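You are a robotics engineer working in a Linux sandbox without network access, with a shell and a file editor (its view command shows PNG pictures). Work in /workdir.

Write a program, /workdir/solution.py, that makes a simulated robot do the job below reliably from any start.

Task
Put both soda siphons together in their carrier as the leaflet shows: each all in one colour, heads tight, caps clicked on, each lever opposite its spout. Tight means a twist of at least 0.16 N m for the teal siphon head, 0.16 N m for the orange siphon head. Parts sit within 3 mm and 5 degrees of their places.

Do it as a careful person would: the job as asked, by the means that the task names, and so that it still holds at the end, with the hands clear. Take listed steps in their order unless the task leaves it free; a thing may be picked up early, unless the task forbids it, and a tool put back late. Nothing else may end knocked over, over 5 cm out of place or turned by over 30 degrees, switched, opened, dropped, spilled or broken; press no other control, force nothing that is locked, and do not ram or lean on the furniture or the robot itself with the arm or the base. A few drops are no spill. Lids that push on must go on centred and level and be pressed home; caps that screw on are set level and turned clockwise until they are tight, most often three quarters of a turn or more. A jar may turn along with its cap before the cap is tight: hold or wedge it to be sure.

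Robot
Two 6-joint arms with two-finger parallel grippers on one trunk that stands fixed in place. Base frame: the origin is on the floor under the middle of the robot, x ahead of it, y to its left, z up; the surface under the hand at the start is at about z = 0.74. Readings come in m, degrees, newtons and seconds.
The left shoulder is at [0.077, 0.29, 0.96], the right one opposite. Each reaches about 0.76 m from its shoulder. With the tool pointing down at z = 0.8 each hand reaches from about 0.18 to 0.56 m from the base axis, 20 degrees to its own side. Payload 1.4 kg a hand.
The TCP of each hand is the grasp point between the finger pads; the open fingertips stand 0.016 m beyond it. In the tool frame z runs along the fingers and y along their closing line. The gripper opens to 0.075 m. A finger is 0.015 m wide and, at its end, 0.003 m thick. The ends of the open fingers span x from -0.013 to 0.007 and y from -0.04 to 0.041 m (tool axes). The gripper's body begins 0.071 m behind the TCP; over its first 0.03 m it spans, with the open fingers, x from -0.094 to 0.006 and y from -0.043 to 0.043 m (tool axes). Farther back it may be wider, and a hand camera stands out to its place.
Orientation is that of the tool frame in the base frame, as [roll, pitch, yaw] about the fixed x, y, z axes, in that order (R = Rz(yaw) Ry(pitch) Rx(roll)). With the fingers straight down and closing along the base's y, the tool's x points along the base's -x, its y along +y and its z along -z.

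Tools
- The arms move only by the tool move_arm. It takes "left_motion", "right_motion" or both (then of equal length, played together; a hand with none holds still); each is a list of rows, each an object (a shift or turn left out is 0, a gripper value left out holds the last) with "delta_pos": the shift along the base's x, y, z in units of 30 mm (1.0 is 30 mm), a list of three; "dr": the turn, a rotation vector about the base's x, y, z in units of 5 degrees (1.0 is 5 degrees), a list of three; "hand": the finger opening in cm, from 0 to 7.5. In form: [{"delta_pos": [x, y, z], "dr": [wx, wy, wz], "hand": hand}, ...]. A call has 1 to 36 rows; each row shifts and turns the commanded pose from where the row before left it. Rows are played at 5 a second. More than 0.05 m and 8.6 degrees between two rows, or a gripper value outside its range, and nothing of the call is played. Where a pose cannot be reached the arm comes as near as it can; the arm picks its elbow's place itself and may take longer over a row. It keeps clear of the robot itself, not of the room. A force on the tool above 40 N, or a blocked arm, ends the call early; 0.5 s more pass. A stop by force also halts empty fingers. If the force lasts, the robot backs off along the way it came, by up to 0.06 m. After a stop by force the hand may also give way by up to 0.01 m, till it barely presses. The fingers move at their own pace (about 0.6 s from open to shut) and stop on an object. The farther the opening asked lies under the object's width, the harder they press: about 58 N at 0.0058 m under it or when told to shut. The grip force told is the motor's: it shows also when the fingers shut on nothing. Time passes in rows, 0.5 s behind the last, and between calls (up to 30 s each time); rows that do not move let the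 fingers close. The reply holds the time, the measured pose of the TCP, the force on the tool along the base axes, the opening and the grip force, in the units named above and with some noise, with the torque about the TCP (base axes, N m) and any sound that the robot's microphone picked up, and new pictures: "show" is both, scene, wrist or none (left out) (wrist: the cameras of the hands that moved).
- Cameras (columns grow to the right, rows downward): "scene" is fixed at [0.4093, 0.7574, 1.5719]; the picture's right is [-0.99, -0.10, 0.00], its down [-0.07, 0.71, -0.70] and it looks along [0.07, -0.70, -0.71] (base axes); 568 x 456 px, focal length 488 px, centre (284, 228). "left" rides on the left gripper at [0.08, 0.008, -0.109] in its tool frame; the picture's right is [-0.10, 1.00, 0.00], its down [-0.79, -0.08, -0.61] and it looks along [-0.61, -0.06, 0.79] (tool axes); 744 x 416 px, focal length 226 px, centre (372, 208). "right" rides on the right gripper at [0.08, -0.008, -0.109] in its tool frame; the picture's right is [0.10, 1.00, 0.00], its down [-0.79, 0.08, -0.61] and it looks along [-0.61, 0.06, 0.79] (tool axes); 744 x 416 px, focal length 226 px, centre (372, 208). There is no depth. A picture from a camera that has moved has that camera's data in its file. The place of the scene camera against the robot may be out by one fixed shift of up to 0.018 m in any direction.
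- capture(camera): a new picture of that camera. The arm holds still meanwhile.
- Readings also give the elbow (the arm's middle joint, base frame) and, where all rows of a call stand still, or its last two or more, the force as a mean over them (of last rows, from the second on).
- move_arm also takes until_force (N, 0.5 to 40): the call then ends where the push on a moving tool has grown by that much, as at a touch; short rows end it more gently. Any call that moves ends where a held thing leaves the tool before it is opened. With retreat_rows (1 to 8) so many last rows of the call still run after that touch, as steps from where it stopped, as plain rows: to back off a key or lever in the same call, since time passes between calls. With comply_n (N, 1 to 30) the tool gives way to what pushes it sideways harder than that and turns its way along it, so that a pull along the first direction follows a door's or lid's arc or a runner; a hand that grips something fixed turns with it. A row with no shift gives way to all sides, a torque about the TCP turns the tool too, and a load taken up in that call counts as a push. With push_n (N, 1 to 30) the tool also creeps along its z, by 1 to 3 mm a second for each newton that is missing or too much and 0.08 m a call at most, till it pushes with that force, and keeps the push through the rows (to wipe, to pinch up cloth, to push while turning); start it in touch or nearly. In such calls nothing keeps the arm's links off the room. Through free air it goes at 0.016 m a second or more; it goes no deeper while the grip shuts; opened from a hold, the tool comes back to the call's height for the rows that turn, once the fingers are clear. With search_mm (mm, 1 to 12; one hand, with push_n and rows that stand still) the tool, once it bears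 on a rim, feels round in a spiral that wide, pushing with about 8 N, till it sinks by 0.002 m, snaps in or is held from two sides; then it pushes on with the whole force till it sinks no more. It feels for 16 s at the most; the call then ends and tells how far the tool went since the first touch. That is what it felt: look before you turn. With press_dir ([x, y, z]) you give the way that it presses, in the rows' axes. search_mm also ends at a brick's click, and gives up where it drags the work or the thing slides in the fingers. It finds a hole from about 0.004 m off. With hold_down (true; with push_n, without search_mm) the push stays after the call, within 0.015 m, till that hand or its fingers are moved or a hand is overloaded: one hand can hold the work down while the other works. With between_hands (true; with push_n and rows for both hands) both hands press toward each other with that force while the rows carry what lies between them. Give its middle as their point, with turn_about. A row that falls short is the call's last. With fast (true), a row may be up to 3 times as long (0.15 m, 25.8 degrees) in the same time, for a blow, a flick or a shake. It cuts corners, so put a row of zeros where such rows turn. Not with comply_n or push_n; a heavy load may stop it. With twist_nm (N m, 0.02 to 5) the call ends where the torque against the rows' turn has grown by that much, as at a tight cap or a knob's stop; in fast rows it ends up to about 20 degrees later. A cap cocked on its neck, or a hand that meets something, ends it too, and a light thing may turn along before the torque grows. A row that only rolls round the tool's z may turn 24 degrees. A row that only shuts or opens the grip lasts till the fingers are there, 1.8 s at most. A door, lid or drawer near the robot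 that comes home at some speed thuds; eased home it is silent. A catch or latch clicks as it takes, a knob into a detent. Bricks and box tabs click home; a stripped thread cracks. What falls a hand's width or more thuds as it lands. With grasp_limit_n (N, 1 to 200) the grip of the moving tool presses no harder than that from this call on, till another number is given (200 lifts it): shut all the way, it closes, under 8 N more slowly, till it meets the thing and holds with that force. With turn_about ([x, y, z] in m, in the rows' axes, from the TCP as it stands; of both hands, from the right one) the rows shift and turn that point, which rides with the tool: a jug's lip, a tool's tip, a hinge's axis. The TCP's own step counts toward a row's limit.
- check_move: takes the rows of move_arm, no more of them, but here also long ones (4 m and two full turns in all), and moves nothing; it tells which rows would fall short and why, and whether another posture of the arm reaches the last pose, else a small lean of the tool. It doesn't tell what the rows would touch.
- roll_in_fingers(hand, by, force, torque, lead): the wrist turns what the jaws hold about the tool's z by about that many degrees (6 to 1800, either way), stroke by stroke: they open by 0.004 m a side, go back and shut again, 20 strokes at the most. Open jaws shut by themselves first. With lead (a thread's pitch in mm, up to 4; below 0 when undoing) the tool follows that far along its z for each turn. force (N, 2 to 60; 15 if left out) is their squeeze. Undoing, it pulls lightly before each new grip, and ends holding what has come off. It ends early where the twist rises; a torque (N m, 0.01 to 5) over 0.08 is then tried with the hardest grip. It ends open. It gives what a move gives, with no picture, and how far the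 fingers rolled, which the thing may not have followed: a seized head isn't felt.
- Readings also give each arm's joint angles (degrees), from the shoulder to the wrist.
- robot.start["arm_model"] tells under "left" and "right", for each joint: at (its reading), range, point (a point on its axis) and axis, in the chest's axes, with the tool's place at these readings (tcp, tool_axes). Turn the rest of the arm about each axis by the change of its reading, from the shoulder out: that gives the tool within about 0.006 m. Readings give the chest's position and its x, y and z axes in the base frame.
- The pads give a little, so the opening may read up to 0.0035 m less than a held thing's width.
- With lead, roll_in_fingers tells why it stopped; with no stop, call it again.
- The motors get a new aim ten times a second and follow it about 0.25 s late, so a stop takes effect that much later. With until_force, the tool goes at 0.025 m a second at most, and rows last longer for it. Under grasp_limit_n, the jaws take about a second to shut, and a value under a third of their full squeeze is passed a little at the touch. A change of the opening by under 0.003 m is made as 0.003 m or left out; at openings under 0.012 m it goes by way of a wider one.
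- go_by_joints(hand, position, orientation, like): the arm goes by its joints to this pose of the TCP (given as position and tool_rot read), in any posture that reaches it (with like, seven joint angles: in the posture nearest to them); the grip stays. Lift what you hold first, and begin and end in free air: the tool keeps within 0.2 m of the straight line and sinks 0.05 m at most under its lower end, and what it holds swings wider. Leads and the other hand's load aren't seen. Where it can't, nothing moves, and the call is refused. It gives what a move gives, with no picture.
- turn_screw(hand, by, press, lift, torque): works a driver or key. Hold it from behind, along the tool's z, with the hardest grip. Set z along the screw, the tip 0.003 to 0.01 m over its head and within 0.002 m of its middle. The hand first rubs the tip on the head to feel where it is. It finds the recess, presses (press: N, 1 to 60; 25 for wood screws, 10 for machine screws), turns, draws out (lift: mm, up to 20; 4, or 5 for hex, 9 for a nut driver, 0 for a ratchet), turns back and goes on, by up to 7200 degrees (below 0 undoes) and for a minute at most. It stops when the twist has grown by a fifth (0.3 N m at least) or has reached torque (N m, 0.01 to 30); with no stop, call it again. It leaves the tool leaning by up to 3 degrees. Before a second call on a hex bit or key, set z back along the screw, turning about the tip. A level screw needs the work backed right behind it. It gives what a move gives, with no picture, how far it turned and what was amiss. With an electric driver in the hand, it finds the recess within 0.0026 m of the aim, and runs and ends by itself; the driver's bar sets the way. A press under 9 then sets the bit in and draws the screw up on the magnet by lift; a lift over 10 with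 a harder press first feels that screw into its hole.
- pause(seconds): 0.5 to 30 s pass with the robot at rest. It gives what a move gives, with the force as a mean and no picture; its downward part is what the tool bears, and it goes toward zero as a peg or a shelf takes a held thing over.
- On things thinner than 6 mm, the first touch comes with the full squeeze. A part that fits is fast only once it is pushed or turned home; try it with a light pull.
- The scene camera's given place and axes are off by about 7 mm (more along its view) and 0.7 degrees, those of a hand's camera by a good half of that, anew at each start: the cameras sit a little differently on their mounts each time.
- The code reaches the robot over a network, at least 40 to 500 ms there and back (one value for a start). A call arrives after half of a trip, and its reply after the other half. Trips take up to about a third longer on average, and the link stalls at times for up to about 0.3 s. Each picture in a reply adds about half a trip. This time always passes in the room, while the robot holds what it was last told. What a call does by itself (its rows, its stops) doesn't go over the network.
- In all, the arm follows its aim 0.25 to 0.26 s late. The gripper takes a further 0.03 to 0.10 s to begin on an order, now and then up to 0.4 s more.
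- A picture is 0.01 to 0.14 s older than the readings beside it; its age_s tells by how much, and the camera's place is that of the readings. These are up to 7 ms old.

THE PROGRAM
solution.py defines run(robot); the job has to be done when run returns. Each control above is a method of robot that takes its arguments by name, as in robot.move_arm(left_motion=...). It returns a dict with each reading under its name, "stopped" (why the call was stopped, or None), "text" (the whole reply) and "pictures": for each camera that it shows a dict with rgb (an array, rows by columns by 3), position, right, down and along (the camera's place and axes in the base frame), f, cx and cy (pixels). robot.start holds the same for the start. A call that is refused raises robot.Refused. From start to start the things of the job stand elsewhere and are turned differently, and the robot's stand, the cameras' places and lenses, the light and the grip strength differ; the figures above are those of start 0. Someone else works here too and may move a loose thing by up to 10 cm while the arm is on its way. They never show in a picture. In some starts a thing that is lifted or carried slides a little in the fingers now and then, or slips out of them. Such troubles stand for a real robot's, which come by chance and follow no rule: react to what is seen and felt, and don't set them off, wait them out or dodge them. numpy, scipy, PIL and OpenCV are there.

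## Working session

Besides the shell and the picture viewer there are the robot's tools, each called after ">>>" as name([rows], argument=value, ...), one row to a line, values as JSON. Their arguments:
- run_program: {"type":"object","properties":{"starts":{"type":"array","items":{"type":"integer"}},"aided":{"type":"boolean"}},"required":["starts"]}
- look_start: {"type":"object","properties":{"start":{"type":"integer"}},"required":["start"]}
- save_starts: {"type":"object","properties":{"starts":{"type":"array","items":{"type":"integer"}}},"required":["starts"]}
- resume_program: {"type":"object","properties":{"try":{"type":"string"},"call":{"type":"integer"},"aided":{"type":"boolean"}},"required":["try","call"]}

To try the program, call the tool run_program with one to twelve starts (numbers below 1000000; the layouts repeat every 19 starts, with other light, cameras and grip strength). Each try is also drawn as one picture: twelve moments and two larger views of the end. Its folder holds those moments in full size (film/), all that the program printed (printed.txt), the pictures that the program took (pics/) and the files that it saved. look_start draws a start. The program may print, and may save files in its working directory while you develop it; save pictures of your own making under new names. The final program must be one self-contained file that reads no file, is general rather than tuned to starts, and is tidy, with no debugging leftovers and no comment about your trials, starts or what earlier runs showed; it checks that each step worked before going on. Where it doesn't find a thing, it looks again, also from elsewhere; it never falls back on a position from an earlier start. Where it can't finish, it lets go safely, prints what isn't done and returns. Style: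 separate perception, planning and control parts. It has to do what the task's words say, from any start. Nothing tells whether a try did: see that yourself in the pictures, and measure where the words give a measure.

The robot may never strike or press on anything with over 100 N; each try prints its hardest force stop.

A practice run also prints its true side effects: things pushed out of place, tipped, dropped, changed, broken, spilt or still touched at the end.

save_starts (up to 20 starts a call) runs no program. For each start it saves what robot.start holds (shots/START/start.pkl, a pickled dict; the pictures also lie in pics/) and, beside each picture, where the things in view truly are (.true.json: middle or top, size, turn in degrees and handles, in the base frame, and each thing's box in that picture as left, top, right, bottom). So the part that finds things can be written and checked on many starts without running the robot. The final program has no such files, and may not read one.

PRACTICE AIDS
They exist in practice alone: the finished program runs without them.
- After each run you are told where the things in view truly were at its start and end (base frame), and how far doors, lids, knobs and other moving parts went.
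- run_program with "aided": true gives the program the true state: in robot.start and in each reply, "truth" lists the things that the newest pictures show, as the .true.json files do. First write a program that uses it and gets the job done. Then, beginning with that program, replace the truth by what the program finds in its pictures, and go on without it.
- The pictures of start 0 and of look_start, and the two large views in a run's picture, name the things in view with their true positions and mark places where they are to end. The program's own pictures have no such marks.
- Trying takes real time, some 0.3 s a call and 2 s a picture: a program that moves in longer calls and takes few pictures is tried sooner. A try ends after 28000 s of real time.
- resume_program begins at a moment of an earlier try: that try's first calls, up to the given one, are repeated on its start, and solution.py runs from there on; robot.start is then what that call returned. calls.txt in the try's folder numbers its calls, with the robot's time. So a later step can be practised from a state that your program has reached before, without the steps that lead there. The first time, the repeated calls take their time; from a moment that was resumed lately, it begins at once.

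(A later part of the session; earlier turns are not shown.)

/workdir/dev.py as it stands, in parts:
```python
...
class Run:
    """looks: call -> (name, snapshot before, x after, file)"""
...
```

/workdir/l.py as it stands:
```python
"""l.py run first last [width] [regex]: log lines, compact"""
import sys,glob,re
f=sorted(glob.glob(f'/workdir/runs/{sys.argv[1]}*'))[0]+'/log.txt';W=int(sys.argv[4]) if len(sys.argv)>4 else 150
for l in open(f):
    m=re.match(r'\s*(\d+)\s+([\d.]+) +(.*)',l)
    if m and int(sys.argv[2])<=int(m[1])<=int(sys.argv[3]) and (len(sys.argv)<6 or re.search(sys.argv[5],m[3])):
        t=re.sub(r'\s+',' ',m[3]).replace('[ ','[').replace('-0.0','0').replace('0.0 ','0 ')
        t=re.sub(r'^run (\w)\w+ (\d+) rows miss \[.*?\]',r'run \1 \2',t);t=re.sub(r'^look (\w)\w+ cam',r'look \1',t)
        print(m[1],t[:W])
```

```bash
cd /workdir && python3 l.py 027_start33 20 62 220 | cut -c1-210; grep -n -B6 -A1 "didn't get there" runs/027_start40/log.txt | cut -c1-200 | head -50
```

```text
20 look r 2.8mm 0.33deg wcarrier:683/99^3.6 tbottle:154/99^3.5 obottle:115/99^4.9 wtube:60/99^3.8 wtube:162/99^3.5
21 run r 12 [-1.3 0.9 -2.8 0 0.5 0.1]
22 look r 2.2mm 0.44deg wcarrier:666/99^3.5 obottle:99/99^4.6 bstand:233/99^3.6 wtube:170/99^3.0 wtube:188/99^3.2
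23 run r 13 [0.7 -0.2 -0.8 -0.1 0 0.2]
24 look r 1.5mm 0.23deg wcarrier:353/98^1.6 bstand:262/99 wtube:130/99 wtube:148/99^1.0
24 park right
25 run r 14 [0.3 0.4 -0.3 0.1 -0.2 -0.2]
26 look s 3.2mm 0.17deg wcarrier:326/99 tbottle:116/98 obottle:106/99 bstand:135/98
26 find teal head 0.75 [0.45 -0.6 0.76]
26 find orange head 0.66 [0.35 -0.32 0.76]
26 find teal cap 0.59 [0.47 -0.21 0.74]
26 find orange cap 0.58 [0.75 -0.52 0.74]
26 find red seal 0.72 [0.35 0.09 0.74]
26 find red seal 0.71 [0.51 0.05 0.74]
26 find brass pin 0.53 [0.4 -0.37 0.74]
26 find brass pin 0.32 [0.45 06 0.74]
26 FOUND edge -0.762 vs -0.770 pleaflet[0.802 -0.131] wcarrier[0.593 -0.13 ] tbottle[0.382 0.268] obottle[0.698 0.208] bstand[0.515 -0.337] wtube[0.522 -0.368] wtube[0.508 -0.306] thead[0.409 -0.607] ohead[0.31
26 STEP clear_the_way
26 fetch orange cap
26 drag orange cap
27 run r 30 [-0.5 1.7 -4.2 0 0.2 0.0]
28 look r 2.2mm 0.21deg ocap:157/99^3.7
33 trim 5 calls [1.3 -5.6 13.3 -0.2 -1.0 0.4] -> [-0.6 0.1 3.1 0.2 0.4 0.4] True
34 run r 3 [-0.6 1.4 -2.6 0.1 -0.1 -0.1]
35 look r 0.6mm 0.11deg ocap:119/99
47 trim 12 calls [0.9 -1.0 -2.0 0 0.2 0.2] -> [1.1 -0.2 -0.6 0.7 -0.2 0.6] False
50 run r 5 [0 0.3 -0.9 -0.2 -0.3 0.1]
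50 search orange cap
51 look s 1.5mm 0.09deg wcarrier:322/99 tbottle:110/98 obottle:108/99 bstand:136/98 wtube:27/97 wtube:27/97 thead:81/99 ohead:72/98 tcap:33/77 rseal:36/99 rseal:36/99 MISSED:orange cap
52 look l 1.3mm 0.29deg wcarrier:489/98^2.3 tbottle:151/99 obottle:160/99^2.4 bstand:163/99^2.7 wtube:96/99^2.8 wtube:134/99^2.6 tcap:106/99^2.1 rseal:81/99^1.6 bpin:86/99^1.5 MISSED:orange cap
53 look r 0.0mm 0.00deg MISSED:orange cap
53 find orange cap 0.60 [0.73 -0.53 0.76]
53 STEP fit teal bottle
53 take teal bottle right lean 52 at [0.38 0.27 0.74] q [60. 55. 62. 9. 1. -4.]
53 park left
54 TEXT ['right hand out of reach, approached as far as the arm can: row 35 (row 35: the arm would meet the other arm; short by 0.01 m and 2.0 degrees)']
55 run r 35 [12.7 -2.9 -1.9 0.7 1.2 -2.1]
56 look r 1.9mm 0.15deg tbottle:390/99^2.6 obottle:351/99^1.4
61 trim 5 calls [-9.3 3.8 5.5 -0.5 -1.2 1.9] -> [-13.1 3.8 -12.0 -3.8 -4.0 -1.5] False
62 run r 8 [21.2 6.6 25.6 5.6 -1.2 -1.9]
507- 451  814.3     OFFSET [-4.6 -2.6 17.1 -2.5  4.1  0.1] +- [0.3 0.3 0.3 0.3 0.2 0.1]
508- 465  832.9     trim 14 calls [ 4.4 -0.2  5.1  0.5  4.8 -0.0] -> [ 0.6  0.2 -2.4 -0.9  2.4  0.1] False
509- 466  832.9     look right cam 0.6mm 0.39deg obottle:44/96^2.4 thead:186/99^1.4 ohead:315/86 tcap:87/99^2.3
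510- 467  832.9     look scene cam 0.2mm 0.01deg wcarrier:148/96 obottle:69/99 bstand:167/99 ohead:89/98 tcap:42/99 ocap:46/99 bpin:38/98
511- 467  832.9     OFFSET [-1.9 -0.1 10.9 -1.3  2.4  0.0] +- [0.3 0.5 0.3 0.4 0.3 0.1]
512- 470  838.6     run right 3 rows miss [-0.2  0.5 -0.2 -3.9  2.1 -0.5] [ 7.4 -1.7  0.4  1.8 -3.2 -0.9]
513: 473  842.5     SETBACK the right hand didn't get there
514- 473  842.5 STEP fit orange head
515- 473  842.5   recover 
516: 477  848.9     SETBACK the right hand didn't get there
517- 477  848.9 STEP fit orange head
518- 477  848.9   recover 
519: 481  855.2     SETBACK the right hand didn't get there
520- 481  855.2 STEP fit orange head
```

```bash
cd /workdir && sed -n 488,545p runs/027_start40/log.txt | cut -c1-210; cat > t41.py <<'E'
exec(open('/workdir/dev.py').read())
r=Run(sys.argv[1])
for c in range(int(sys.argv[2]),int(sys.argv[3])+1):
    _,_,name,k,o=r.calls[c];s='left' if 'left_motion' in k or k.get('hand')=='left' else 'right'
    print(c,name,len(k.get(s+'_motion',[])),np.array(o[s+'_position'])*1000,np.array(o[s+'_tool_rot']),'F',o[s+'_wrist_force'],'q',o[s+'_joint angles'],[l[:150] for l in o['text'].split('\n') if 'reach' in l or 'heard' in l or 'stopped' in l])
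E
python3 t41.py 027_start33 46 50; python3 t41.py 027_start40 466 481
```

```text
 415  773.8   watch left
 415  773.8   watching False from [-31.85 253.58   9.56]
 415  773.8   line_up right q [ -2.  58.  57.  71.  75. -83.]
 416  776.6     run right 4 rows miss [-0.1  1.  -1.5  2.2 -0.1  0.9] [ 0.4 -1.2 -2.0 -0.0  0.9  0.1]
 417  776.6     look right cam 0.4mm 0.08deg obottle:30/96 thead:165/99 ohead:315/87
 418  776.6     look scene cam 0.3mm 0.02deg wcarrier:138/96 obottle:103/99 bstand:167/99 ohead:92/98 tcap:42/99 ocap:46/99 bpin:38/99
 418  776.6     OFFSET [-0.0  0.3 18.4  0.7 -0.7  0.0] +- [0.2 0.3 0.3 0.2 0.2 0.2]
 418  776.6     trim 0 calls [ 0.1  0.3  2.6  0.3 -1.0 -0.0] -> [ 0.1  0.3  2.6  0.3 -1.0 -0.0] True
 419  779.4     run right 2 rows miss [-0.1  0.2 -1.2  1.9 -0.2  0.9] [ 0.1 -0.8  3.2 -0.1  0.0  0.2]
 419  779.4   enter 
 433  795.2     trim 14 calls [-0.9  0.8  5.7 -0.1  0.0 -0.0] -> [ 0.4  0.4  3.1  0.5 -0.2  2.2] False
 434  795.2     look right cam 0.8mm 0.10deg obottle:61/97^2.4 thead:180/99 ohead:315/86 tcap:44/99^1.0
 435  795.2     look scene cam 0.2mm 0.01deg wcarrier:151/96 obottle:81/98 bstand:167/99 ohead:85/99 tcap:42/99 ocap:46/99 bpin:38/98
 435  795.2     OFFSET [ 0.7 -3.0 16.3  0.7 -0.4  0.0] +- [0.3 0.3 0.3 0.3 0.3 0.1]
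 442  805.4     run right 3 rows miss [-0.1  0.5 -2.9  0.9  0.3  1.3] [ 3.8 -1.0  8.1  0.2 -2.8  0.1]
 445  809.6     run right 3 rows miss [-0.1  0.9 -1.5  1.1 -0.1  0.5] [ 1.1 -0.7 -1.7 -0.1 -0.0  0.1]
 449  814.3     trim 14 calls [-0.1 -2.8  4.0 -0.5 -0.6 -0.0] -> [4.4 0.5 5.0 0.5 4.8 0.7] False
 450  814.3     look right cam 0.6mm 0.16deg wcarrier:65/99 obottle:48/99 thead:159/99 ohead:315/76 tcap:74/99
 451  814.3     look scene cam 0.2mm 0.01deg wcarrier:145/96 obottle:81/98 bstand:167/99 ohead:87/99 tcap:42/99 ocap:46/99 bpin:38/98
 451  814.3     OFFSET [-4.6 -2.6 17.1 -2.5  4.1  0.1] +- [0.3 0.3 0.3 0.3 0.2 0.1]
 465  832.9     trim 14 calls [ 4.4 -0.2  5.1  0.5  4.8 -0.0] -> [ 0.6  0.2 -2.4 -0.9  2.4  0.1] False
 466  832.9     look right cam 0.6mm 0.39deg obottle:44/96^2.4 thead:186/99^1.4 ohead:315/86 tcap:87/99^2.3
 467  832.9     look scene cam 0.2mm 0.01deg wcarrier:148/96 obottle:69/99 bstand:167/99 ohead:89/98 tcap:42/99 ocap:46/99 bpin:38/98
 467  832.9     OFFSET [-1.9 -0.1 10.9 -1.3  2.4  0.0] +- [0.3 0.5 0.3 0.4 0.3 0.1]
 470  838.6     run right 3 rows miss [-0.2  0.5 -0.2 -3.9  2.1 -0.5] [ 7.4 -1.7  0.4  1.8 -3.2 -0.9]
 473  842.5     SETBACK the right hand didn't get there
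 473  842.5 STEP fit orange head
 473  842.5   recover 
 477  848.9     SETBACK the right hand didn't get there
 477  848.9 STEP fit orange head
 477  848.9   recover 
 481  855.2     SETBACK the right hand didn't get there
 481  855.2 STEP fit orange head
 481  855.2   recover 
 483  861.4   run right 12 rows miss [-0.1 -0.  -0.1  0.8 -0.  -0.1] [-0.4 -0.9  0.7  0.0  0.8 -0.1]
 484  861.4   look right cam 0.2mm 0.06deg obottle:60/98 thead:100/99 ohead:315/87 rseal:27/99
 484  861.4   watch left
 484  861.4   watching False from [-31.14 254.01  12.17]
 484  861.4   line_up right q [ -3.  58.  57.  72.  76. -82.]
 485  864.2     run right 4 rows miss [-0.1 -0.6  1.6 -1.7  0.2 -1.2] [-0.7 -0.5 -1.1  0.2  0.4 -0.4]
 486  864.2     look right cam 0.3mm 0.13deg obottle:73/97 thead:174/99 ohead:315/87
 487  864.2     look scene cam 0.1mm 0.00deg wcarrier:148/96 obottle:97/99 bstand:167/99 ohead:89/99 tcap:42/99 ocap:46/99 bpin:38/99
 487  864.2     OFFSET [ 0.4  0.9 19.7  0.2 -0.5  0.0] +- [0.2 0.3 0.3 0.3 0.2 0.1]
 487  864.2     trim 0 calls [ 0.8  0.6  1.3 -0.0 -0.5 -0.0] -> [ 0.8  0.6  1.3 -0.0 -0.5 -0.0] True
 488  867.2     run right 3 rows miss [-0.1 -0.2  1.7 -1.1  0.2 -0.9] [-2.0 -0.8 -4.7  0.2  1.2 -0.3]
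 488  867.2   enter 
 499  879.9     trim 11 calls [-2.5  0.8 -2.3  0.2 -1.1  0.0] -> [-0.0  0.4 -0.5  1.5  0.8 -0.3] True
 500  879.9     look right cam 0.6mm 0.06deg obottle:63/96 thead:178/99 ohead:315/87
 501  879.9     look scene cam 0.2mm 0.01deg wcarrier:151/96 obottle:96/99 bstand:167/99 ohead:88/98 tcap:42/99 ocap:46/99 bpin:38/99
 501  879.9     OFFSET [-0.3 -0.1 11.4 -1.6  0.0  0.0] +- [0.2 0.3 0.3 0.3 0.2 0.1]
 506  886.7   entered [ 1.6  0.9  4.5 -1.4 -0.4 -0.0]
 506  886.7   push_home 
 509  889.9     look right cam 0.3mm 0.04deg obottle:33/73 thead:204/99 ohead:315/96
 509  889.9   home [ 1.6  1.1  1.7 -1.1 -0.3 -0.0]
 510  892.2   fingers (0.057300000000000004,) 57.1
 511  894.5   run right 5 rows miss [-0.  -0.2  0.5 -0.   0.  -0. ] [-1.2  0.0 -0.5  0.0  0.3 -0.0]
 511  894.5   confirm 
 511  894.5     shows_in orange head in orange bottle
46 move_arm 2 [ 744.3 -519.2  787.7] [113.4  -3.1  70.6] F [4.5, -1.6, -1.1] q [-22.1, 79.8, 0.0, 54.0, -20.3, 86.3, 91.7] []
47 move_arm 2 [ 744.2 -519.4  787.6] [113.4  -3.1  70.5] F [3.7, -2.0, -0.5] q [-22.1, 79.8, 0.0, 54.0, -20.3, 86.3, 91.7] []
48 move_arm 21 [ 690.7 -503.3  775.9] [115.4  -3.2  70.3] F [0.8, 0.8, -4.3] q [-22.7, 69.1, 0.0, 79.4, -33.0, 85.9, 91.6] []
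49 move_arm 1 [ 692.4 -501.   778.3] [114.9  -3.2  70.5] F [-1.9, 0.1, 0.9] q [-22.4, 69.0, 0.0, 79.4, -33.5, 86.0, 91.6] []
50 move_arm 8 [ 692.4 -500.6  815. ] [114.6  -3.1  70.6] F [0.3, -0.9, -0.5] q [-22.4, 63.2, 0.0, 81.8, -30.4, 86.0, 91.6] []Traceback (most recent call last):
  File "/workdir/t41.py", line 5, in <module>
    print(c,name,len(k.get(s+'_motion',[])),np.array(o[s+'_position'])*1000,np.array(o[s+'_tool_rot']),'F',o[s+'_wrist_force'],'q',o[s+'_joint angles'],[l[:150] for l in o['text'].split('\n') if 'reach' in l or 'heard' in l or 'stopped' in l])
                                                     ~^^^^^^^^^^^^^^^
KeyError: 'right_position'
```

```bash
cd /workdir && grep -n "STEP\|SETBACK" runs/027_start22/log.txt | sed -n 1,12p | cut -c1-150; sed -n '/STEP clear_the_way/,/STEP fit teal bottle/p' runs/027_start22/log.txt | cut -c1-200; awk '/STEP fit orange head/{n++} n>=1 && n<=2' runs/027_start22/log.txt | cut -c1-220
```

```text
2:   0    0.0 STEP survey
45:  26   54.3 STEP clear_the_way
46:  26   54.3 STEP fit teal bottle
94:  65  125.1 STEP fit orange bottle
140:  97  186.2 STEP fit red seal
180: 124  231.7 STEP fit red seal
242: 237  377.9 STEP fit white tube
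292: 276  441.8 STEP fit white tube
359: 332  532.5 STEP fit teal head
419: 382  630.2 STEP tighten teal head
491: 461  834.8 STEP face_front teal head
518: 479  871.8 STEP fit orange head
  26   54.3 STEP clear_the_way
  26   54.3 STEP fit teal bottle
 479  871.8 STEP fit orange head
 479  871.8   fetch orange head
 479  871.8     take orange head right lean 145 at [ 0.77 -0.21  0.76] q [ 6. 80. 45. -7. 21. 53.]
 481  882.6       run right 34 rows miss [-0.  -0.9  1.1 -1.7  0.1  0.1] [ 2.2  0.2  9.0  0.1 -1.6  0.2]
 482  882.6       look right cam 0.2mm 0.13deg wcarrier:414/95 obottle:54/99 ohead:329/99
 482  882.6       trim 0 calls [-1.2  0.6 -2.9  0.1  1.0 -0.4] -> [-1.2  0.6 -2.9  0.1  1.0 -0.4] True
 483  885.7       run right 5 rows miss [-0.2 -0.2  0.9 -1.1  0.1 -0.2] [-0.3 -2.4 -1.3  0.2 -0.3 -0.2]
 484  885.7       look right cam 0.7mm 0.08deg wcarrier:315/98^1.2 MISSED:orange head
 484  885.7       SETBACK the orange head isn't where it was
 484  885.7 STEP fit orange head
 484  885.7   recover 
 486  890.9     run right 5 rows miss [-0.  -0.2  1.  -0.5  0.1  0. ] [-2.1 -0.1 -3.5 -0.0  0.3  0.1]
 486  890.9   search orange head
 487  890.9     look scene cam 0.0mm 0.00deg wcarrier:276/96 tbottle:60/99 obottle:71/99 bstand:100/98 thead:116/99 ohead:82/98 tcap:54/99 bpin:52/99 bpin:42/98
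 488  890.9     look left cam 0.3mm 0.05deg wcarrier:256/98 tbottle:84/99 obottle:138/99 bstand:284/99 wtube:38/99 thead:264/98 ohead:63/98 ocap:58/99 rseal:39/99 bpin:100/97
 489  890.9     look right cam 0.7mm 0.12deg wcarrier:327/94^1.4 obottle:44/99^1.4 ohead:329/98
 489  890.9   fetch orange head
 489  890.9     take orange head right lean 145 at [ 0.77 -0.21  0.76] q [ 6. 79. 45. -8. 21. 53.]
 490  896.1       run right 3 rows miss [-0.2 -0.4  1.2 -0.7  0.1 -0.1] [-1.6 -2.3 -2.4  0.1  0.2 -0.1]
 491  896.1       look right cam 0.1mm 0.07deg wcarrier:323/95 obottle:51/99 ohead:352/99
 491  896.1       trim 0 calls [ 1.7  1.7  2.1 -0.1 -0.2 -0.1] -> [ 1.7  1.7  2.1 -0.1 -0.2 -0.1] True
 492  899.2       run right 5 rows miss [-0.1 -0.6  1.7 -0.7 -0.3  0. ] [-2.7 -2.9 -3.3 -0.2  0.3 -0.4]
 493  899.2       look right cam 0.2mm 0.04deg wcarrier:307/99^8.8 MISSED:orange head
 493  899.2       SETBACK the orange head isn't where it was
```

```bash
cd /workdir; wc -l src/*.py; ls; ls runs | tail -30
```

```text
   204 src/control.py
   180 src/debug.py
   157 src/find.py
   185 src/geometry.py
   679 src/job.py
    69 src/parts.py
   418 src/plan.py
   139 src/shapes.py
   180 src/view.py
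   419 src/world.py
  2630 total
__pycache__
a.txt
b.txt
build.py
dev.json
dev.py
e1.py
e10.py
e11.py
e12.py
e2.py
e3.py
e4.py
e5.py
e6.py
e7.py
e8.py
e9.py
ed1.py
ed2.py
ed3.py
ed4.py
ed5.py
fitshape.py
g.py
l.py
log.pkl
log.txt
mont.py
old
pics
ps.log
pulses.pkl
refit.py
reg.py
runs
shots
solution.py
src
start0
sub.py
t1.py
t10.py
t11.py
t12.py
t13.py
t14.py
t15.py
t16.py
t17.py
t18.py
t19.py
t2.py
t20.py
t21.py
t22.py
t23.py
t24.py
t25.py
t26.py
t27.py
t28.py
t29.py
t3.py
t30.py
t31.py
t32.py
t33.py
t34.py
t35.py
t36.py
t37.py
t38.py
t39.py
t4.py
t40.py
t41.py
t5.py
t6.py
t7.py
t8.py
t9.py
v
v.py
views0.pkl
022_start0
023_start0
024_start0
025_start1
025_start2
025_start6
026_start19
026_start20
026_start21
026_start23
026_start24
026_start25
026_start26
026_start28
026_start29
026_start30
026_start31
026_start34
027_start22
027_start27
027_start32
027_start33
027_start35
027_start36
027_start37
027_start40
027_start42
027_start43
027_start48
027_start50
```

```bash
cd /workdir; cat src/job.py | head -620
```

```text
# ======================================================================================
# Control: moving through free air and looking about
# ======================================================================================

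# Tool poses of the left hand that overlook the table from a safe height: x, y, bearing, tilt, roll.
LOOKOUTS = [(0.35, 0.25, -10, 6, 70), (0.37, 0.12, -30, 8, -15), (0.48, 0.14, -10, 30, 10), (0.48, 0.4, -5, 30, -20), (0.34, 0.35, 15, 6, -60)]


class Scout:
    """Both arms and all cameras, working on the estimate of the world."""

    def __init__(self, robot):
        self.robot, self.world = robot, World(robot.start)
        self.arms = {hand: Arm(robot, self.world, hand) for hand in self.world.hands.values()}
        self.chance = np.random.default_rng(0)

    def go(self, hand, goal, gap=None):
        """Takes a hand to a posture if there is a free way."""
        route = find_route(self.world, hand, goal, max(hand.gap, gap or 0))
        if route is not None and (gap is not None or span(hand.reading, goal) > 0.02):
            self.arms[hand].follow_route(route, gap)
        return route is not None

    def park(self, hand):
        return self.go(hand, parking_posture(self.world, hand))

    def travel(self, hand, postures, gap=None):
        """Takes a hand to the first of these postures; the other hand makes way for all of them."""
        other, widest = self.world.other(hand), max(hand.gap, gap or 0)
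        if not np.isfinite(postures).all():
            return False
        crowded = min(clearance(hand, postures, widest, other.bodies()) - clearance(hand, postures, widest, [])) < -0.01
        return not crowded and self.go(hand, postures[0], gap) or self.park(other) and self.go(hand, postures[0], gap)

    def watch(self, hand, points, **wishes):
        """Takes a hand's camera to where it sees the points."""
        goal = find_viewpoint(self.world, hand, points, **wishes)
        return goal is not None and self.go(hand, goal)

    def look(self, name, with_fingers=False):
        world = self.world
        view = world.view_of(name, self.robot.capture(camera=name)['pictures'][name])
        if with_fingers:
            world.fit(view, world.hands[name].fingers)
        sightings = world.track(view)
        world.remember(view)
        return sightings

    def find(self, things, views, near=None):
        """Seeks in so many of the latest views those of the things that are unknown or were missed.

        Returns the points where one of them may be, though the views don't settle it.
        """
        world = self.world
        finder, new, hints = Finder(world, world.views[-views:]), [], []
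        for thing in [thing for thing in things if thing.missed or not thing.found]:
            thing.found = False
            T, agreement, view = finder.best_pose(thing, near)
            if agreement > (0.15 if thing.kind == 'pin' else 0.25):
                spread = six((6 * MM, 6 * MM, 0), (0, 0, 8 * DEG)) + (abs(T[2, 2]) < 0.5) * six(0.2 * MM, 2 * DEG)
                thing.reset(finder.with_spin(thing, T), spread, Thing.SLIDES, camera=view.camera)
                new.append(thing)
            elif agreement > 0.05:
                hints.append(carry(T, thing.shape.middle))
        for tube in world.tubes:
            if world.stand in new and not tube.found and not tube.upset:
                tube.reset(world.stand.T @ tube.berths[0][1], six((0.3 * MM, 0.3 * MM, 0), (DEG, DEG, 0)), Thing.SNUG, world.stand)
        for rider in [thing for thing in world.known() if any(support in new for support in thing.supports())]:
            rider.missed = False
        for view in finder.views if new else []:
            world.fit(view, new)
        return hints

    def tour(self, hand, wanted, scatter=0.0):
        """Looks over the hand's half of the table, seeking the wanted things in each picture."""
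        sign = 1 if hand.side == 'left' else -1
        for k, lookout in enumerate(LOOKOUTS):
            x, y, bearing, tilt, roll = self.chance.normal(lookout, scatter * np.array([0.03, 0.06, 15, 6, 15]))
            goal = hand.readings_for(tool_pose((x, sign * y, 0.99 + 0.03 * scatter), sign * bearing * DEG, tilt * DEG, sign * roll * DEG))
            if (np.isfinite(strain(goal)) and clearance(hand, goal[None], 0.075, obstacles_for(self.world, hand))[0] > 0.015
                    and self.travel(hand, goal[None], (0.075, 0.03)[k % 2])):
                self.look(hand.side, with_fingers=not scatter)
                for hint in self.find(wanted, 3)[:scatter > 0]:
                    self.glance(hint, nearest=0.22, least_drop=40 * DEG)
                    self.find(wanted, 2)
                if not scatter:
                    self.world.table_edge = Finder(self.world, self.world.views).table_edge() or self.world.table_edge
                elif all(thing.found for thing in wanted):
                    return
        self.park(hand)

    def survey(self):
        """Finds the big things first and learns the arms' errors from them, then finds the small ones."""
        world = self.world
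        big = [world.carrier, *world.bottles, world.stand]
        for name in ('scene', *world.hands):
            self.look(name, with_fingers=name != 'scene')
            world.table_edge = Finder(world, world.views).table_edge() or world.table_edge
            self.find(big, 3)
        for hand in self.arms:
            self.tour(hand, big)
        self.look('scene')
        world.leaflet.reset(Finder(world, world.views).leaflet_pose(), np.zeros(6), Thing.SLIDES)
        wanted = [thing for thing in world.things if thing.kind != 'tube']
        self.find(wanted, World.MEMORY)
        for hand in self.arms:
            if not all(thing.found for thing in wanted):
                self.tour(hand, wanted, scatter=1.0)

    def empty_hands(self, point):
        """The hands that hold nothing, the one whose arm stands nearer to a point first."""
        return sorted((hand for hand in self.arms if self.world.load_of(hand) is None), key=lambda hand: norm(point - hand.foot.T[:3, 3]))

    def glance(self, point, **wishes):
        """Looks at a point from somewhere new, with an empty hand's camera if one can get there."""
        for hand in self.empty_hands(point):
            if self.watch(hand, np.array([point]), chance=self.chance, **wishes):
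                return self.look(hand.side)
        return self.look('scene')

    def check_spin(self, thing, views):
        """Turns a head or cap to where its spout or lever shows in those of the latest views that look down on it.

        Returns whether they show it clearly.
        """
        above = [view for view in self.world.views[-views:] if unit(view.camera.T[:3, 3] - thing.middle)[2] > 0.35]
        error, clear = Finder(self.world, above).spin_error(thing)
        thing.put(thing.T @ turn('z', error), thing.parent)
        return clear

    def read_spin(self, thing):
        self.look('scene')
        for views in (2, 3, 4):
            self.glance(thing.middle, through=[thing], least_drop=50 * DEG)
            if self.check_spin(thing, views):
                break

    def shows_in(self, part, support, seat, cameras):
        """Whether a part can be seen at about a seat in its support."""
        top = carry(seat, part.shape.skin.max(0) * UP)
        part.reset(seat, np.zeros(6), Thing.SNUG, support)
        part.loosen(six((0.7 * MM, 0.7 * MM, 1.5 * MM), DEG), pose(top))
        sightings = [self.look(name).get(part) for name in cameras]
        for _ in range(2):
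            if not any(sighting and sighting.proves for sighting in sightings):
                sightings.append(self.glance(top, through=[part]).get(part))
        part.missed = not any(sighting and sighting.proves for sighting in sightings)
        return not part.missed

    def search(self, thing):
        """Seeks a thing that is unknown or was missed: in the holes nearby, around its last place, then all over the table."""
        world, last, hints = self.world, thing.middle, []
        for support, place in [(thing.parent, inverse(thing.parent.T) @ thing.T)] if thing.supports() else thing.berths:
            if support in world.known() and norm((support.T @ place)[:2, 3] - last[:2]) < 0.06:
                if self.shows_in(thing, support, support.T @ place, ()):
                    return None if thing.kind in ROUND else self.read_spin(thing)
                thing.lose()
        for name in ('scene', *world.hands):
            self.look(name)
        for looks in range(3, 8) if thing.found or thing.upset else ():
            if looks > 3:
                self.glance(hints[0] if hints and looks % 2 else last, nearest=0.25, least_drop=40 * DEG)
            hints = self.find([thing], looks, near=(last, 0.14 + 0.04 * (looks - 3)))
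            if thing.found:
                break
            thing.upset = True
        for hand in self.empty_hands(last) * 2:
            if not thing.found:
                self.tour(hand, [thing], scatter=1.0)
        if not thing.found:
            raise Setback(f'the {thing.name} is nowhere to be seen')
        thing.upset = True

    def review(self, things):
        """Searches for those of the things that are in doubt, each after what it stands on."""
        for thing in things:
            for each in (*thing.supports()[::-1], thing):
                if (each.missed or not each.found) and each.parent not in self.arms:
                    self.search(each)


# ======================================================================================
# Control: taking things and putting them down
# ======================================================================================

# For each kind of part: the grip's force in N, how much that may squash it, and how high it is lifted.
HANDLING = {'bottle': (40, 5 * MM, 0.063), 'seal': (1.5, 9 * MM, 0.04), 'tube': (20, 5 * MM, 0.075),
            'head': (40, 5 * MM, 0.045), 'pin': (25, 5 * MM, 0.04), 'cap': (25, 5 * MM, 0.04)}


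class Handler(Scout):
    """Moves loose parts."""

    def hover(self, hand, tool, rise, gap=None):
        """Takes a hand to straight above a pose."""
        if not self.travel(hand, hand.readings_for(shift(z=[rise, 0]) @ tool), gap):
            raise Setback(f'the {hand.name} finds no free way')
        self.arms[hand].clear_height = tool[2, 3] + rise

    def rise(self, hand):
        """Lifts a hand straight up from among the things, as far as it reaches."""
        arm = self.arms[hand]
        heights = np.linspace(arm.clear_height - hand.T[2, 3], 0, 12)
        reached = np.isfinite(strain(hand.readings_for(shift(z=heights) @ hand.T), DEG))
        if reached.any() and heights[reached][0] > 5 * MM:
            arm.glide(shift(z=heights[reached][0]) @ hand.T)

    def check_sight(self, hand, *things):
        """Looks with a hand's camera, and makes sure that the things are still where they are believed."""
        self.arms[hand].check_grip()
        for load in self.world.loads():
            load.shake(3 if load.missed else 0.3)
        self.look(hand.side)
        for thing in things:
            if thing.missed:
                raise Setback(f"the {thing.name} isn't where it was")

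    def approach(self, part, leg):
        """Brings the fingers to a part. Returns False if it turns out to lie too far from where the leg was planned."""
        hand, arm = leg.hand, self.arms[leg.hand]
        grasp = inverse(part.T) @ leg.tool
        self.hover(hand, leg.tool, leg.rise, leg.width + OPENING)
        for thing in (part, *part.supports()):
            thing.shake()
        self.check_sight(hand, part, *part.supports())
        if (abs(mismatch(leg.tool, part.T @ grasp)) > six(0.01, 8 * DEG)).any():
            return False
        arm.trim(shift(z=leg.rise) @ part.T @ grasp, six((3 * MM, 3 * MM, 12 * MM), 4 * DEG), pulses=5)
        arm.glide(shift(z=4 * MM) @ part.T @ grasp)
        self.check_sight(hand, part)
        arm.trim(part.T @ grasp, six(MM, 2 * DEG))
        return True

    def take(self, part, leg):
        """Gets hold of a part and lifts it. The fingers centre it, and in a proper grasp they square it up."""
        if not self.approach(part, leg):
            return
        hand, (force, squash, _) = leg.hand, HANDLING[part.kind]
        self.arms[hand].fingers(0, force)
        if hand.gap < 2 * MM or not -squash < hand.gap - leg.width < (6 if leg.makeshift else 2) * MM:
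            part.shake(4)
            raise Setback(f'the fingers missed the {part.name}')
        held = inverse(hand.T) @ part.T
        if leg.makeshift:
            held = shift(y=-(held @ leg.grasp)[1, 3]) @ held
        else:
            nearest = held[:3, 3] - (held[:3, 3] @ held[:3, 2]) * held[:3, 2]
            squaring = np.cross(held[:3, 2], held[:3, 2] * (1, 0, 1))
            held = shift(y=-nearest[1]) @ about(nearest, displacement(six(0, squaring))) @ held
        part.reset(hand.T @ held, np.zeros(6), Thing.IN_GRIP, hand)
        part.shake(3 if leg.makeshift else 1)
        self.rise(hand)
        self.check_sight(hand, part)

    def release(self, hand, part, support, play):
        part.attach(support, play)
        self.arms[hand].fingers(hand.gap + OPENING)

    def set_down(self, part, leg):
        """Puts a held part on the table; one that has shifted out of sight is let go a little higher."""
        hand, arm = leg.hand, self.arms[leg.hand]
        self.hover(hand, leg.tool, leg.rise)
        self.check_sight(hand)
        arm.glide(shift(z=7 * MM) @ leg.place @ inverse(part.T) @ hand.T, free=not part.missed)
        self.check_sight(hand)
        if not part.missed:
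            arm.trim(shift(z=MM) @ leg.place @ inverse(part.T) @ hand.T, six((5 * MM, 5 * MM, 1.2 * MM), (1.5 * DEG, 1.5 * DEG, 4 * DEG)), part.middle)
        landing = pose((part.middle - carry(leg.place, part.shape.middle)) * (1, 1, 0)) @ leg.place
        self.release(hand, part, None, Thing.SLIDES)
        part.reset(landing, 2 * Thing.SLIDES + (abs(landing[2, 2]) < 0.5) * six(0.2 * MM, DEG), Thing.SLIDES)
        part.upset = True
        self.rise(hand)
        self.check_sight(hand, part)

    def put_aside(self, part):
        """Sets a held part down on a free spot of the table."""
        tables = table_poses(self.world, part)
        leg = Transfer(self.world, part, np.concatenate(tables), (0, 0.045)).best_leg() if tables else None
        if leg is None:
            raise Setback(f'there is nowhere to put the {part.name} down')
        self.set_down(part, leg)

    def drag(self, part):
        """Draws a part over the table with a fingertip on its top."""
        plan = find_drag(self.world, part)
        if plan is None:
            raise Setback(f"no hand can get at the {part.name}")
        leg, way = plan
        if self.approach(part, leg):
            fractions, pushes = np.r_[np.zeros(4), eased(14), 1, 1, 1], 5 * np.r_[0.4, 0.8, np.ones(17), 0.5, 0]
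            self.arms[leg.hand].bear_down(leg.hand.readings_for(pose(np.outer(fractions, way)) @ leg.hand.T), pushes)
< truncated lines 292-334 >
...=======
# The job: fitting a part to its base
# ======================================================================================

class Joint:
    """How a part sits on its base: where, how deep in, how high above that it is clear, and how nearly it must be aimed."""

    def __init__(self, part, base, place, depth, rise, aim):
        self.part, self.base, self.place = part, base, place
        self.depth, self.rise, self.aim = depth * MM, rise * MM, aim * MM
        self.confirmed, self.clicked, self.tries = False, False, 0
        part.berths.append((base, place))

    def made(self):
        return self.confirmed and self.part.found and self.part.parent is self.base and not self.part.missed

    def goals(self):
        return self.base.T @ self.place @ turn('z', SPINS[:1 if self.part.kind == 'cap' else None])

    def rises(self):
        """How high the part must be lifted from where it is, and from how high it comes down on its base."""
        return self.rise if self.part.parent is self.base else HANDLING[self.part.kind][2], self.rise

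    def seat(self, height=0.0):
        """The part's pose at a height above its home; all but caps may keep the turn that they have."""
        T = self.base.T @ self.place
        spin = 0 if self.part.kind == 'cap' else heading((inverse(T) @ self.part.T)[:2, 0])
        return T @ turn('z', spin) @ shift(z=height)

    def tool(self, height):
        """The pose of the hand that holds the part there."""
        return self.seat(height) @ inverse(self.part.T) @ self.part.parent.T

    def offset(self):
        """Where the part is, seen from its seat."""
        return mismatch(np.eye(4), inverse(self.seat()) @ self.part.T)


class Fitter(Handler):
    """Fits parts together."""

    def call_observer(self, hand, joint):
        """Brings the other hand's camera to see the joint from the side. Returns the cameras that see it."""
        other, seated = self.world.other(hand), hand.readings_for(joint.tool(0))
        points = carry(joint.seat(), np.outer([0.004, 0.008, 0.012], UP) + joint.depth * UP)
        watched = self.watch(other, points, across=unit((points[0] - hand.camera.T[:3, 3]) * (1, 1, 0)),
                             also_clear=hand.bodies(seated) if np.isfinite(seated).all() else (), through=[joint.part],
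                             chance=self.chance if joint.tries > 1 else None)
        return [other.side if watched else 'scene']

    def look_at_joint(self, hand, joint, cameras):
        self.check_sight(hand, joint.part, joint.base)
        for name in cameras:
            self.look(name)
            if joint.part.missed and name != 'scene':
                raise Setback(f'the {joint.part.name} has shifted in the fingers')

    def line_up(self, hand, joint, cameras):
        """Holds the part square to its base, a little above the hole."""
        arm, height = self.arms[hand], joint.depth + 0.012
        arm.glide(joint.tool(height))
        for k in range(2):
            self.look_at_joint(hand, joint, cameras)
            if joint.part.kind == 'cap' and k == 0:
                self.check_spin(joint.base, 3)
            turned = abs(joint.offset()[3:]).max()
            arm.trim(joint.tool(height), six((2 * MM, 2 * MM, 4 * MM), 1.2 * DEG), joint.part.T[:3, 3], pulses=8)
            if turned < 5 * DEG:
                break
        arm.glide(joint.tool(joint.depth + 0.006), step=0.004)

    def enter(self, hand, joint, cameras):
        """Aims the part at its hole along the arc that the shoulder alone will give, then lowers it along that arc."""
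        arm, part = self.arms[hand], joint.part
        tolerance = six((joint.aim, joint.aim, 1.5 * MM), (2.2 * DEG, 2.2 * DEG, 1.3 * DEG if part.kind == 'cap' else 5 * DEG))
        for looks in range(6):
            arc = joint_twists(hand.frames(hand.reading), joint.seat(joint.depth)[:3, 3])[:3, 1]
            start, axes = pose(-unit(arc) * 3.5 * MM) @ joint.tool(joint.depth), along(np.zeros(3), arc)[:3, :3]
            if looks and abs(arm.error(start, part.T[:3, 3], tolerance, axes)[0]).max() < 1.2 + 0.2 * looks:
                break
            arm.trim(start, tolerance, part.T[:3, 3], axes, pulses=14)
            self.look_at_joint(hand, joint, cameras)
        kicks = arm.kicks
        for _ in range(8):
            left = joint.offset()[2] - (joint.depth - 0.005)
            if left < 0.7 * MM:
                break
            arm.pulse(np.eye(6)[1] * min(left, 0.003) / norm(arc))
        arm.kicks = kicks  # kicks that met the base teach nothing about the joints
        if joint.depth > 0.015:
            self.look_at_joint(hand, joint, cameras)
        if joint.offset()[2] > joint.depth - (0.8 if part.kind == 'seal' else 2.5) * MM:
            raise Setback(f"the {part.name} doesn't go in")

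    def push_home(self, hand, joint):
        """Lowers a part that has entered, and presses it where it needs that."""
        arm, kind = self.arms[hand], joint.part.kind
        if kind == 'cap':
            arm.fingers(0, 50)
            arm.heard = ''
            for force in (18, 22, 26):
                if 'snap' not in arm.heard:
                    arm.press(force)
            joint.clicked = 'snap' in arm.heard
        elif kind == 'head':
            arm.press(5)
        else:
            for _ in range(2):
                if joint.offset()[2] > 2.5 * MM:
                    arm.glide(joint.tool(0), step=0.004 + 0.03 * joint.offset()[2], free=False)
        self.check_sight(hand, joint.part)
        if joint.offset()[2] > 6.5 * MM:
            raise Setback(f'the {joint.part.name} stops short of its seat')

    def confirm(self, joint, cameras):
        """Looks whether a part that is no longer held sits in its seat."""
        part, kind = joint.part, joint.part.kind
        top, seat = part.shape.skin.max(0) * UP, joint.seat()
        if self.shows_in(part, joint.base, seat @ turn('z', joint.offset()[5]), cameras):
            aside, height = norm((carry(part.T, top) - carry(joint.seat(), top))[:2]), joint.offset()[2]
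            allowed = {'bottle': 5, 'cap': 1.5 if joint.clicked else 0.8}.get(kind, 2.5) * MM
            joint.confirmed = aside < 3 * MM and height < allowed
        if joint.confirmed:
            play = 1.0 if kind in ('bottle', 'head') else 0.3
            part.expect(joint.seat(), six((play * MM, play * MM, (1.3 if kind == 'head' else 0.3) * MM), (play * DEG, play * DEG, 1)), joint.base)
        return joint.confirmed

    def fit(self, joint):
        """Brings a part to its base and puts it home."""
        part = joint.part
        joint.tries, joint.confirmed = joint.tries + 1, False
        self.review([joint.base, part])
        if part.parent is joint.base and self.confirm(joint, ()):
            return
        for load in self.world.loads():
            if load is not part or joint.tries % 3 == 0:
                self.put_aside(load)
        self.review([part])
        hand = self.bring(part, joint.goals, joint.rises)
        for thing in (joint.base, *joint.base.supports()):
            thing.shake()
        self.check_sight(hand, part, joint.base, *joint.base.supports())
        cameras = self.call_observer(hand, joint)
        self.line_up(hand, joint, cameras)
        self.enter(hand, joint, cameras)
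        self.push_home(hand, joint)
        self.release(hand, part, joint.base, Thing.LOOSE)
        self.arms[hand].clear_height = hand.T[2, 3] + 0.04
        self.rise(hand)
        if not self.confirm(joint, [hand.side, *cameras]):
            raise Setback(f"the {part.name} doesn't sit in its place")


# ======================================================================================
# The job: screwing a head on
# ======================================================================================

class Thread:
    """A head on its bottle, and what is known of the turning so far."""
    PITCH, FOOT, SEAT = 0.003, 0.154, 0.145

    def __init__(self, joint):
        self.joint, self.head, self.bottle = joint, joint.part, joint.base
        self.turned, self.free_torques, self.hard_strokes, self.hard_turn = 0.0, [], 0, 0.0
        self.faced = False

    def height(self):
        return (inverse(self.bottle.T) @ self.head.T)[2, 3]

    def tight(self):
        """The head is down on its seat, and has gone on resisting while the bottle was pressed into its pocket."""
        return self.hard_strokes >= 2 or self.hard_turn > 500 * DEG

    def advance(self, angle):
        """Moves the head's estimate by a clockwise turn."""
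        sink = np.clip(self.PITCH * angle / (2 * math.pi), 0, max(self.height() - self.SEAT, 0))
        self.head.put(self.head.T @ turn('z', -angle) @ shift(z=-sink), self.bottle)
        self.head.loosen(six((0.2 * MM, 0.2 * MM, 0.1 * MM + 0.6 * sink), 0.3 * DEG), self.head.T)
        self.bottle.loosen(six((0.7 * MM, 0.7 * MM, 0), (0.2 * DEG, 0.2 * DEG, 0)), self.bottle.T)
        self.bottle.parent.shake()
        self.turned += angle


class Assembler(Fitter):
    """Takes the leaflet's steps in their order."""
    TRIES = 8

    def swing_to(self, sweep, bearing):
        """Takes the open fingers around the head to a bearing, and shuts them on it."""
        hand, arm, head = sweep.hand, self.arms[sweep.hand], sweep.head
        now = sweep.bearing()
        if norm(hand.T[:3, 3] - sweep.tool(now)[:3, 3]) > 0.012 or not sweep.last - 0.2 < now < sweep.first + 0.2:
            self.hover(hand, sweep.tool(bearing), 0.035, Sweep.OPEN + 0.01)
            self.check_sight(hand, head)
            arm.trim(sweep.tool(bearing, 0.035), six((3 * MM, 3 * MM, 12 * MM), 4 * DEG), pulses=5)
            arm.glide(sweep.tool(bearing, 0.003))
        else:
            way = eased(3 + int(abs(bearing - now) / (6 * DEG)))
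            arm.run(hand.readings_for(sweep.tool(now + (bearing - now) * way, 0.001 + 0.005 * np.sin(math.pi * way) ** 0.5)))
        self.check_sight(hand, head, head.parent)
        arm.trim(sweep.tool(bearing), six((1.5 * MM, 1.5 * MM, 1.2 * MM), (2.5 * DEG, 2.5 * DEG, 5 * DEG)))
        arm.fingers(0, 40)
        if not 22 * MM < hand.gap < 36 * MM:
            raise Setback(f'the fingers missed the {head.name}')

    def stroke(self, thread, sweep, angle, push, exactly=False):
        """Turns the head clockwise by an angle while pushing down. Returns the torque about the upright at the end."""
        hand, arm = sweep.hand, self.arms[sweep.hand]
        self.swing_to(sweep, (sweep.first + sweep.last + angle) / 2)
        start, way = sweep.bearing(), eased(4 + int(abs(angle) / (5 * DEG)))
        end = np.clip(start - angle, sweep.last - 2 * DEG, sweep.first + 2 * DEG)
        rows = np.arange(len(way))
        pushes = np.minimum(push * np.minimum((rows + 1) / 4, 1), 10 + 2.5 * rows[::-1])
        try:
            torque = arm.bear_down(hand.readings_for(sweep.tool(start + (end - start) * way)), pushes)
            if exactly:
                arm.trim(sweep.tool(end), six(2 * MM, (2.5 * DEG, 2.5 * DEG, DEG)), pulses=5)
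        finally:
            thread.advance(start - sweep.bearing())
        arm.fingers(Sweep.OPEN)
        return torque

    def sweep_for(self, thread):
        self.review([thread.head])
        sweep = find_sweep(self.world, thread.head)
        if sweep is None:
            raise Setback(f'no hand can turn the {thread.head.name}')
        other = self.world.other(sweep.hand)
        postures = sweep.hand.readings_for(sweep.tool(np.linspace(sweep.first, sweep.last, 9)))
        if clearance(sweep.hand, postures, Sweep.OPEN, other.bodies()).min() < 0.035:
            self.park(other)
        return sweep

    def tighten(self, thread):
        """Screws the head down stroke by stroke. Pushing down wedges the bottle against turning along."""
        sweep = self.sweep_for(thread)
        while not thread.tight():
            if thread.turned > 500 * DEG and thread.height() > thread.FOOT - 1.5 * MM:
                thread.turned, thread.joint.confirmed = 0.0, False
                raise Setback(f"the {thread.head.name}'s thread doesn't take")
            if thread.turned > 2200 * DEG:
                raise Setback(f"the {thread.head.name} doesn't get tight")
            hard, before = thread.height() < thread.SEAT + 1.5 * MM or thread.turned > 1150 * DEG, thread.turned
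            torque = self.stroke(thread, sweep, sweep.first - sweep.last, 20 if hard else 8)
            if not hard:
                thread.free_torques.append(torque)
            elif thread.height() < thread.SEAT + 1.2 * MM:
                thread.hard_turn += thread.turned - before
                thread.hard_strokes += torque > np.median(thread.free_torques or [0.1]) + 0.08
        thread.joint.place = shift(z=thread.SEAT)
        thread.head.expect(thread.joint.seat(), six(0.3 * MM, (0.3 * DEG, 0.3 * DEG, 1)), thread.bottle)

    def face_front(self, thread):
        """Turns the tight head on, with its bottle, till the spout points to the carrier's front."""
        head, carrier = thread.head, self.world.carrier
        for _ in range(4):
            for hand in self.arms:
                self.rise(hand)
            self.read_spin(head)
            ahead = wrap(heading(head.T[:2, 0]) - heading(carrier.T[:2, 0] * -np.sign(carrier.T[0, 0])))
            if abs(ahead) < 3 * DEG:
                break
            angle, sweep = (ahead + 25 * DEG) % (2 * math.pi) - 25 * DEG, self.sweep_for(thread)
            for strokes in range(math.ceil(abs(angle) / (sweep.first - sweep.last)), 0, -1):
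                before = thread.turned
                self.stroke(thread, sweep, angle / strokes, 2, exactly=strokes == 1)
                angle -= thread.turned - before
        thread.faced = True

    def clear_the_way(self):
        """Moves those parts elsewhere that the siphons would put out of reach once they stand in the carrier."""
        world = self.world
        siphons = [(part.shape, world.carrier.T @ shift(0, y, POCKET_FLOOR + z), 0) for y in (POCKET_Y, -POCKET_Y)
                   for part, z in ((world.bottles[0], 0), (world.heads[0], Thread.SEAT))]
        for part in (*world.seals, *world.heads, *world.pins, *world.caps):
            self.review([part])
            if part.parent in self.arms:
                self.put_aside(part)
            elif any_take(world, part, siphons) is None:
                self.fetch(part)

    def steps(self):
        """The leaflet's steps: what each is called, which siphon it is for, a test of whether it is done, and the action."""
        world = self.world
        seals, tubes, pins = (sorted(pair, key=lambda part: -part.T[1, 3]) for pair in (world.seals, world.tubes, world.pins))
        side = np.sign(world.carrier.T[1, 1])
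        joints = ([Joint(bottle, world.carrier, shift(0, side * y, POCKET_FLOOR), 33, 63, 0.8) for bottle, y in zip(world.bottles, (POCKET_Y, -POCKET_Y))]
```

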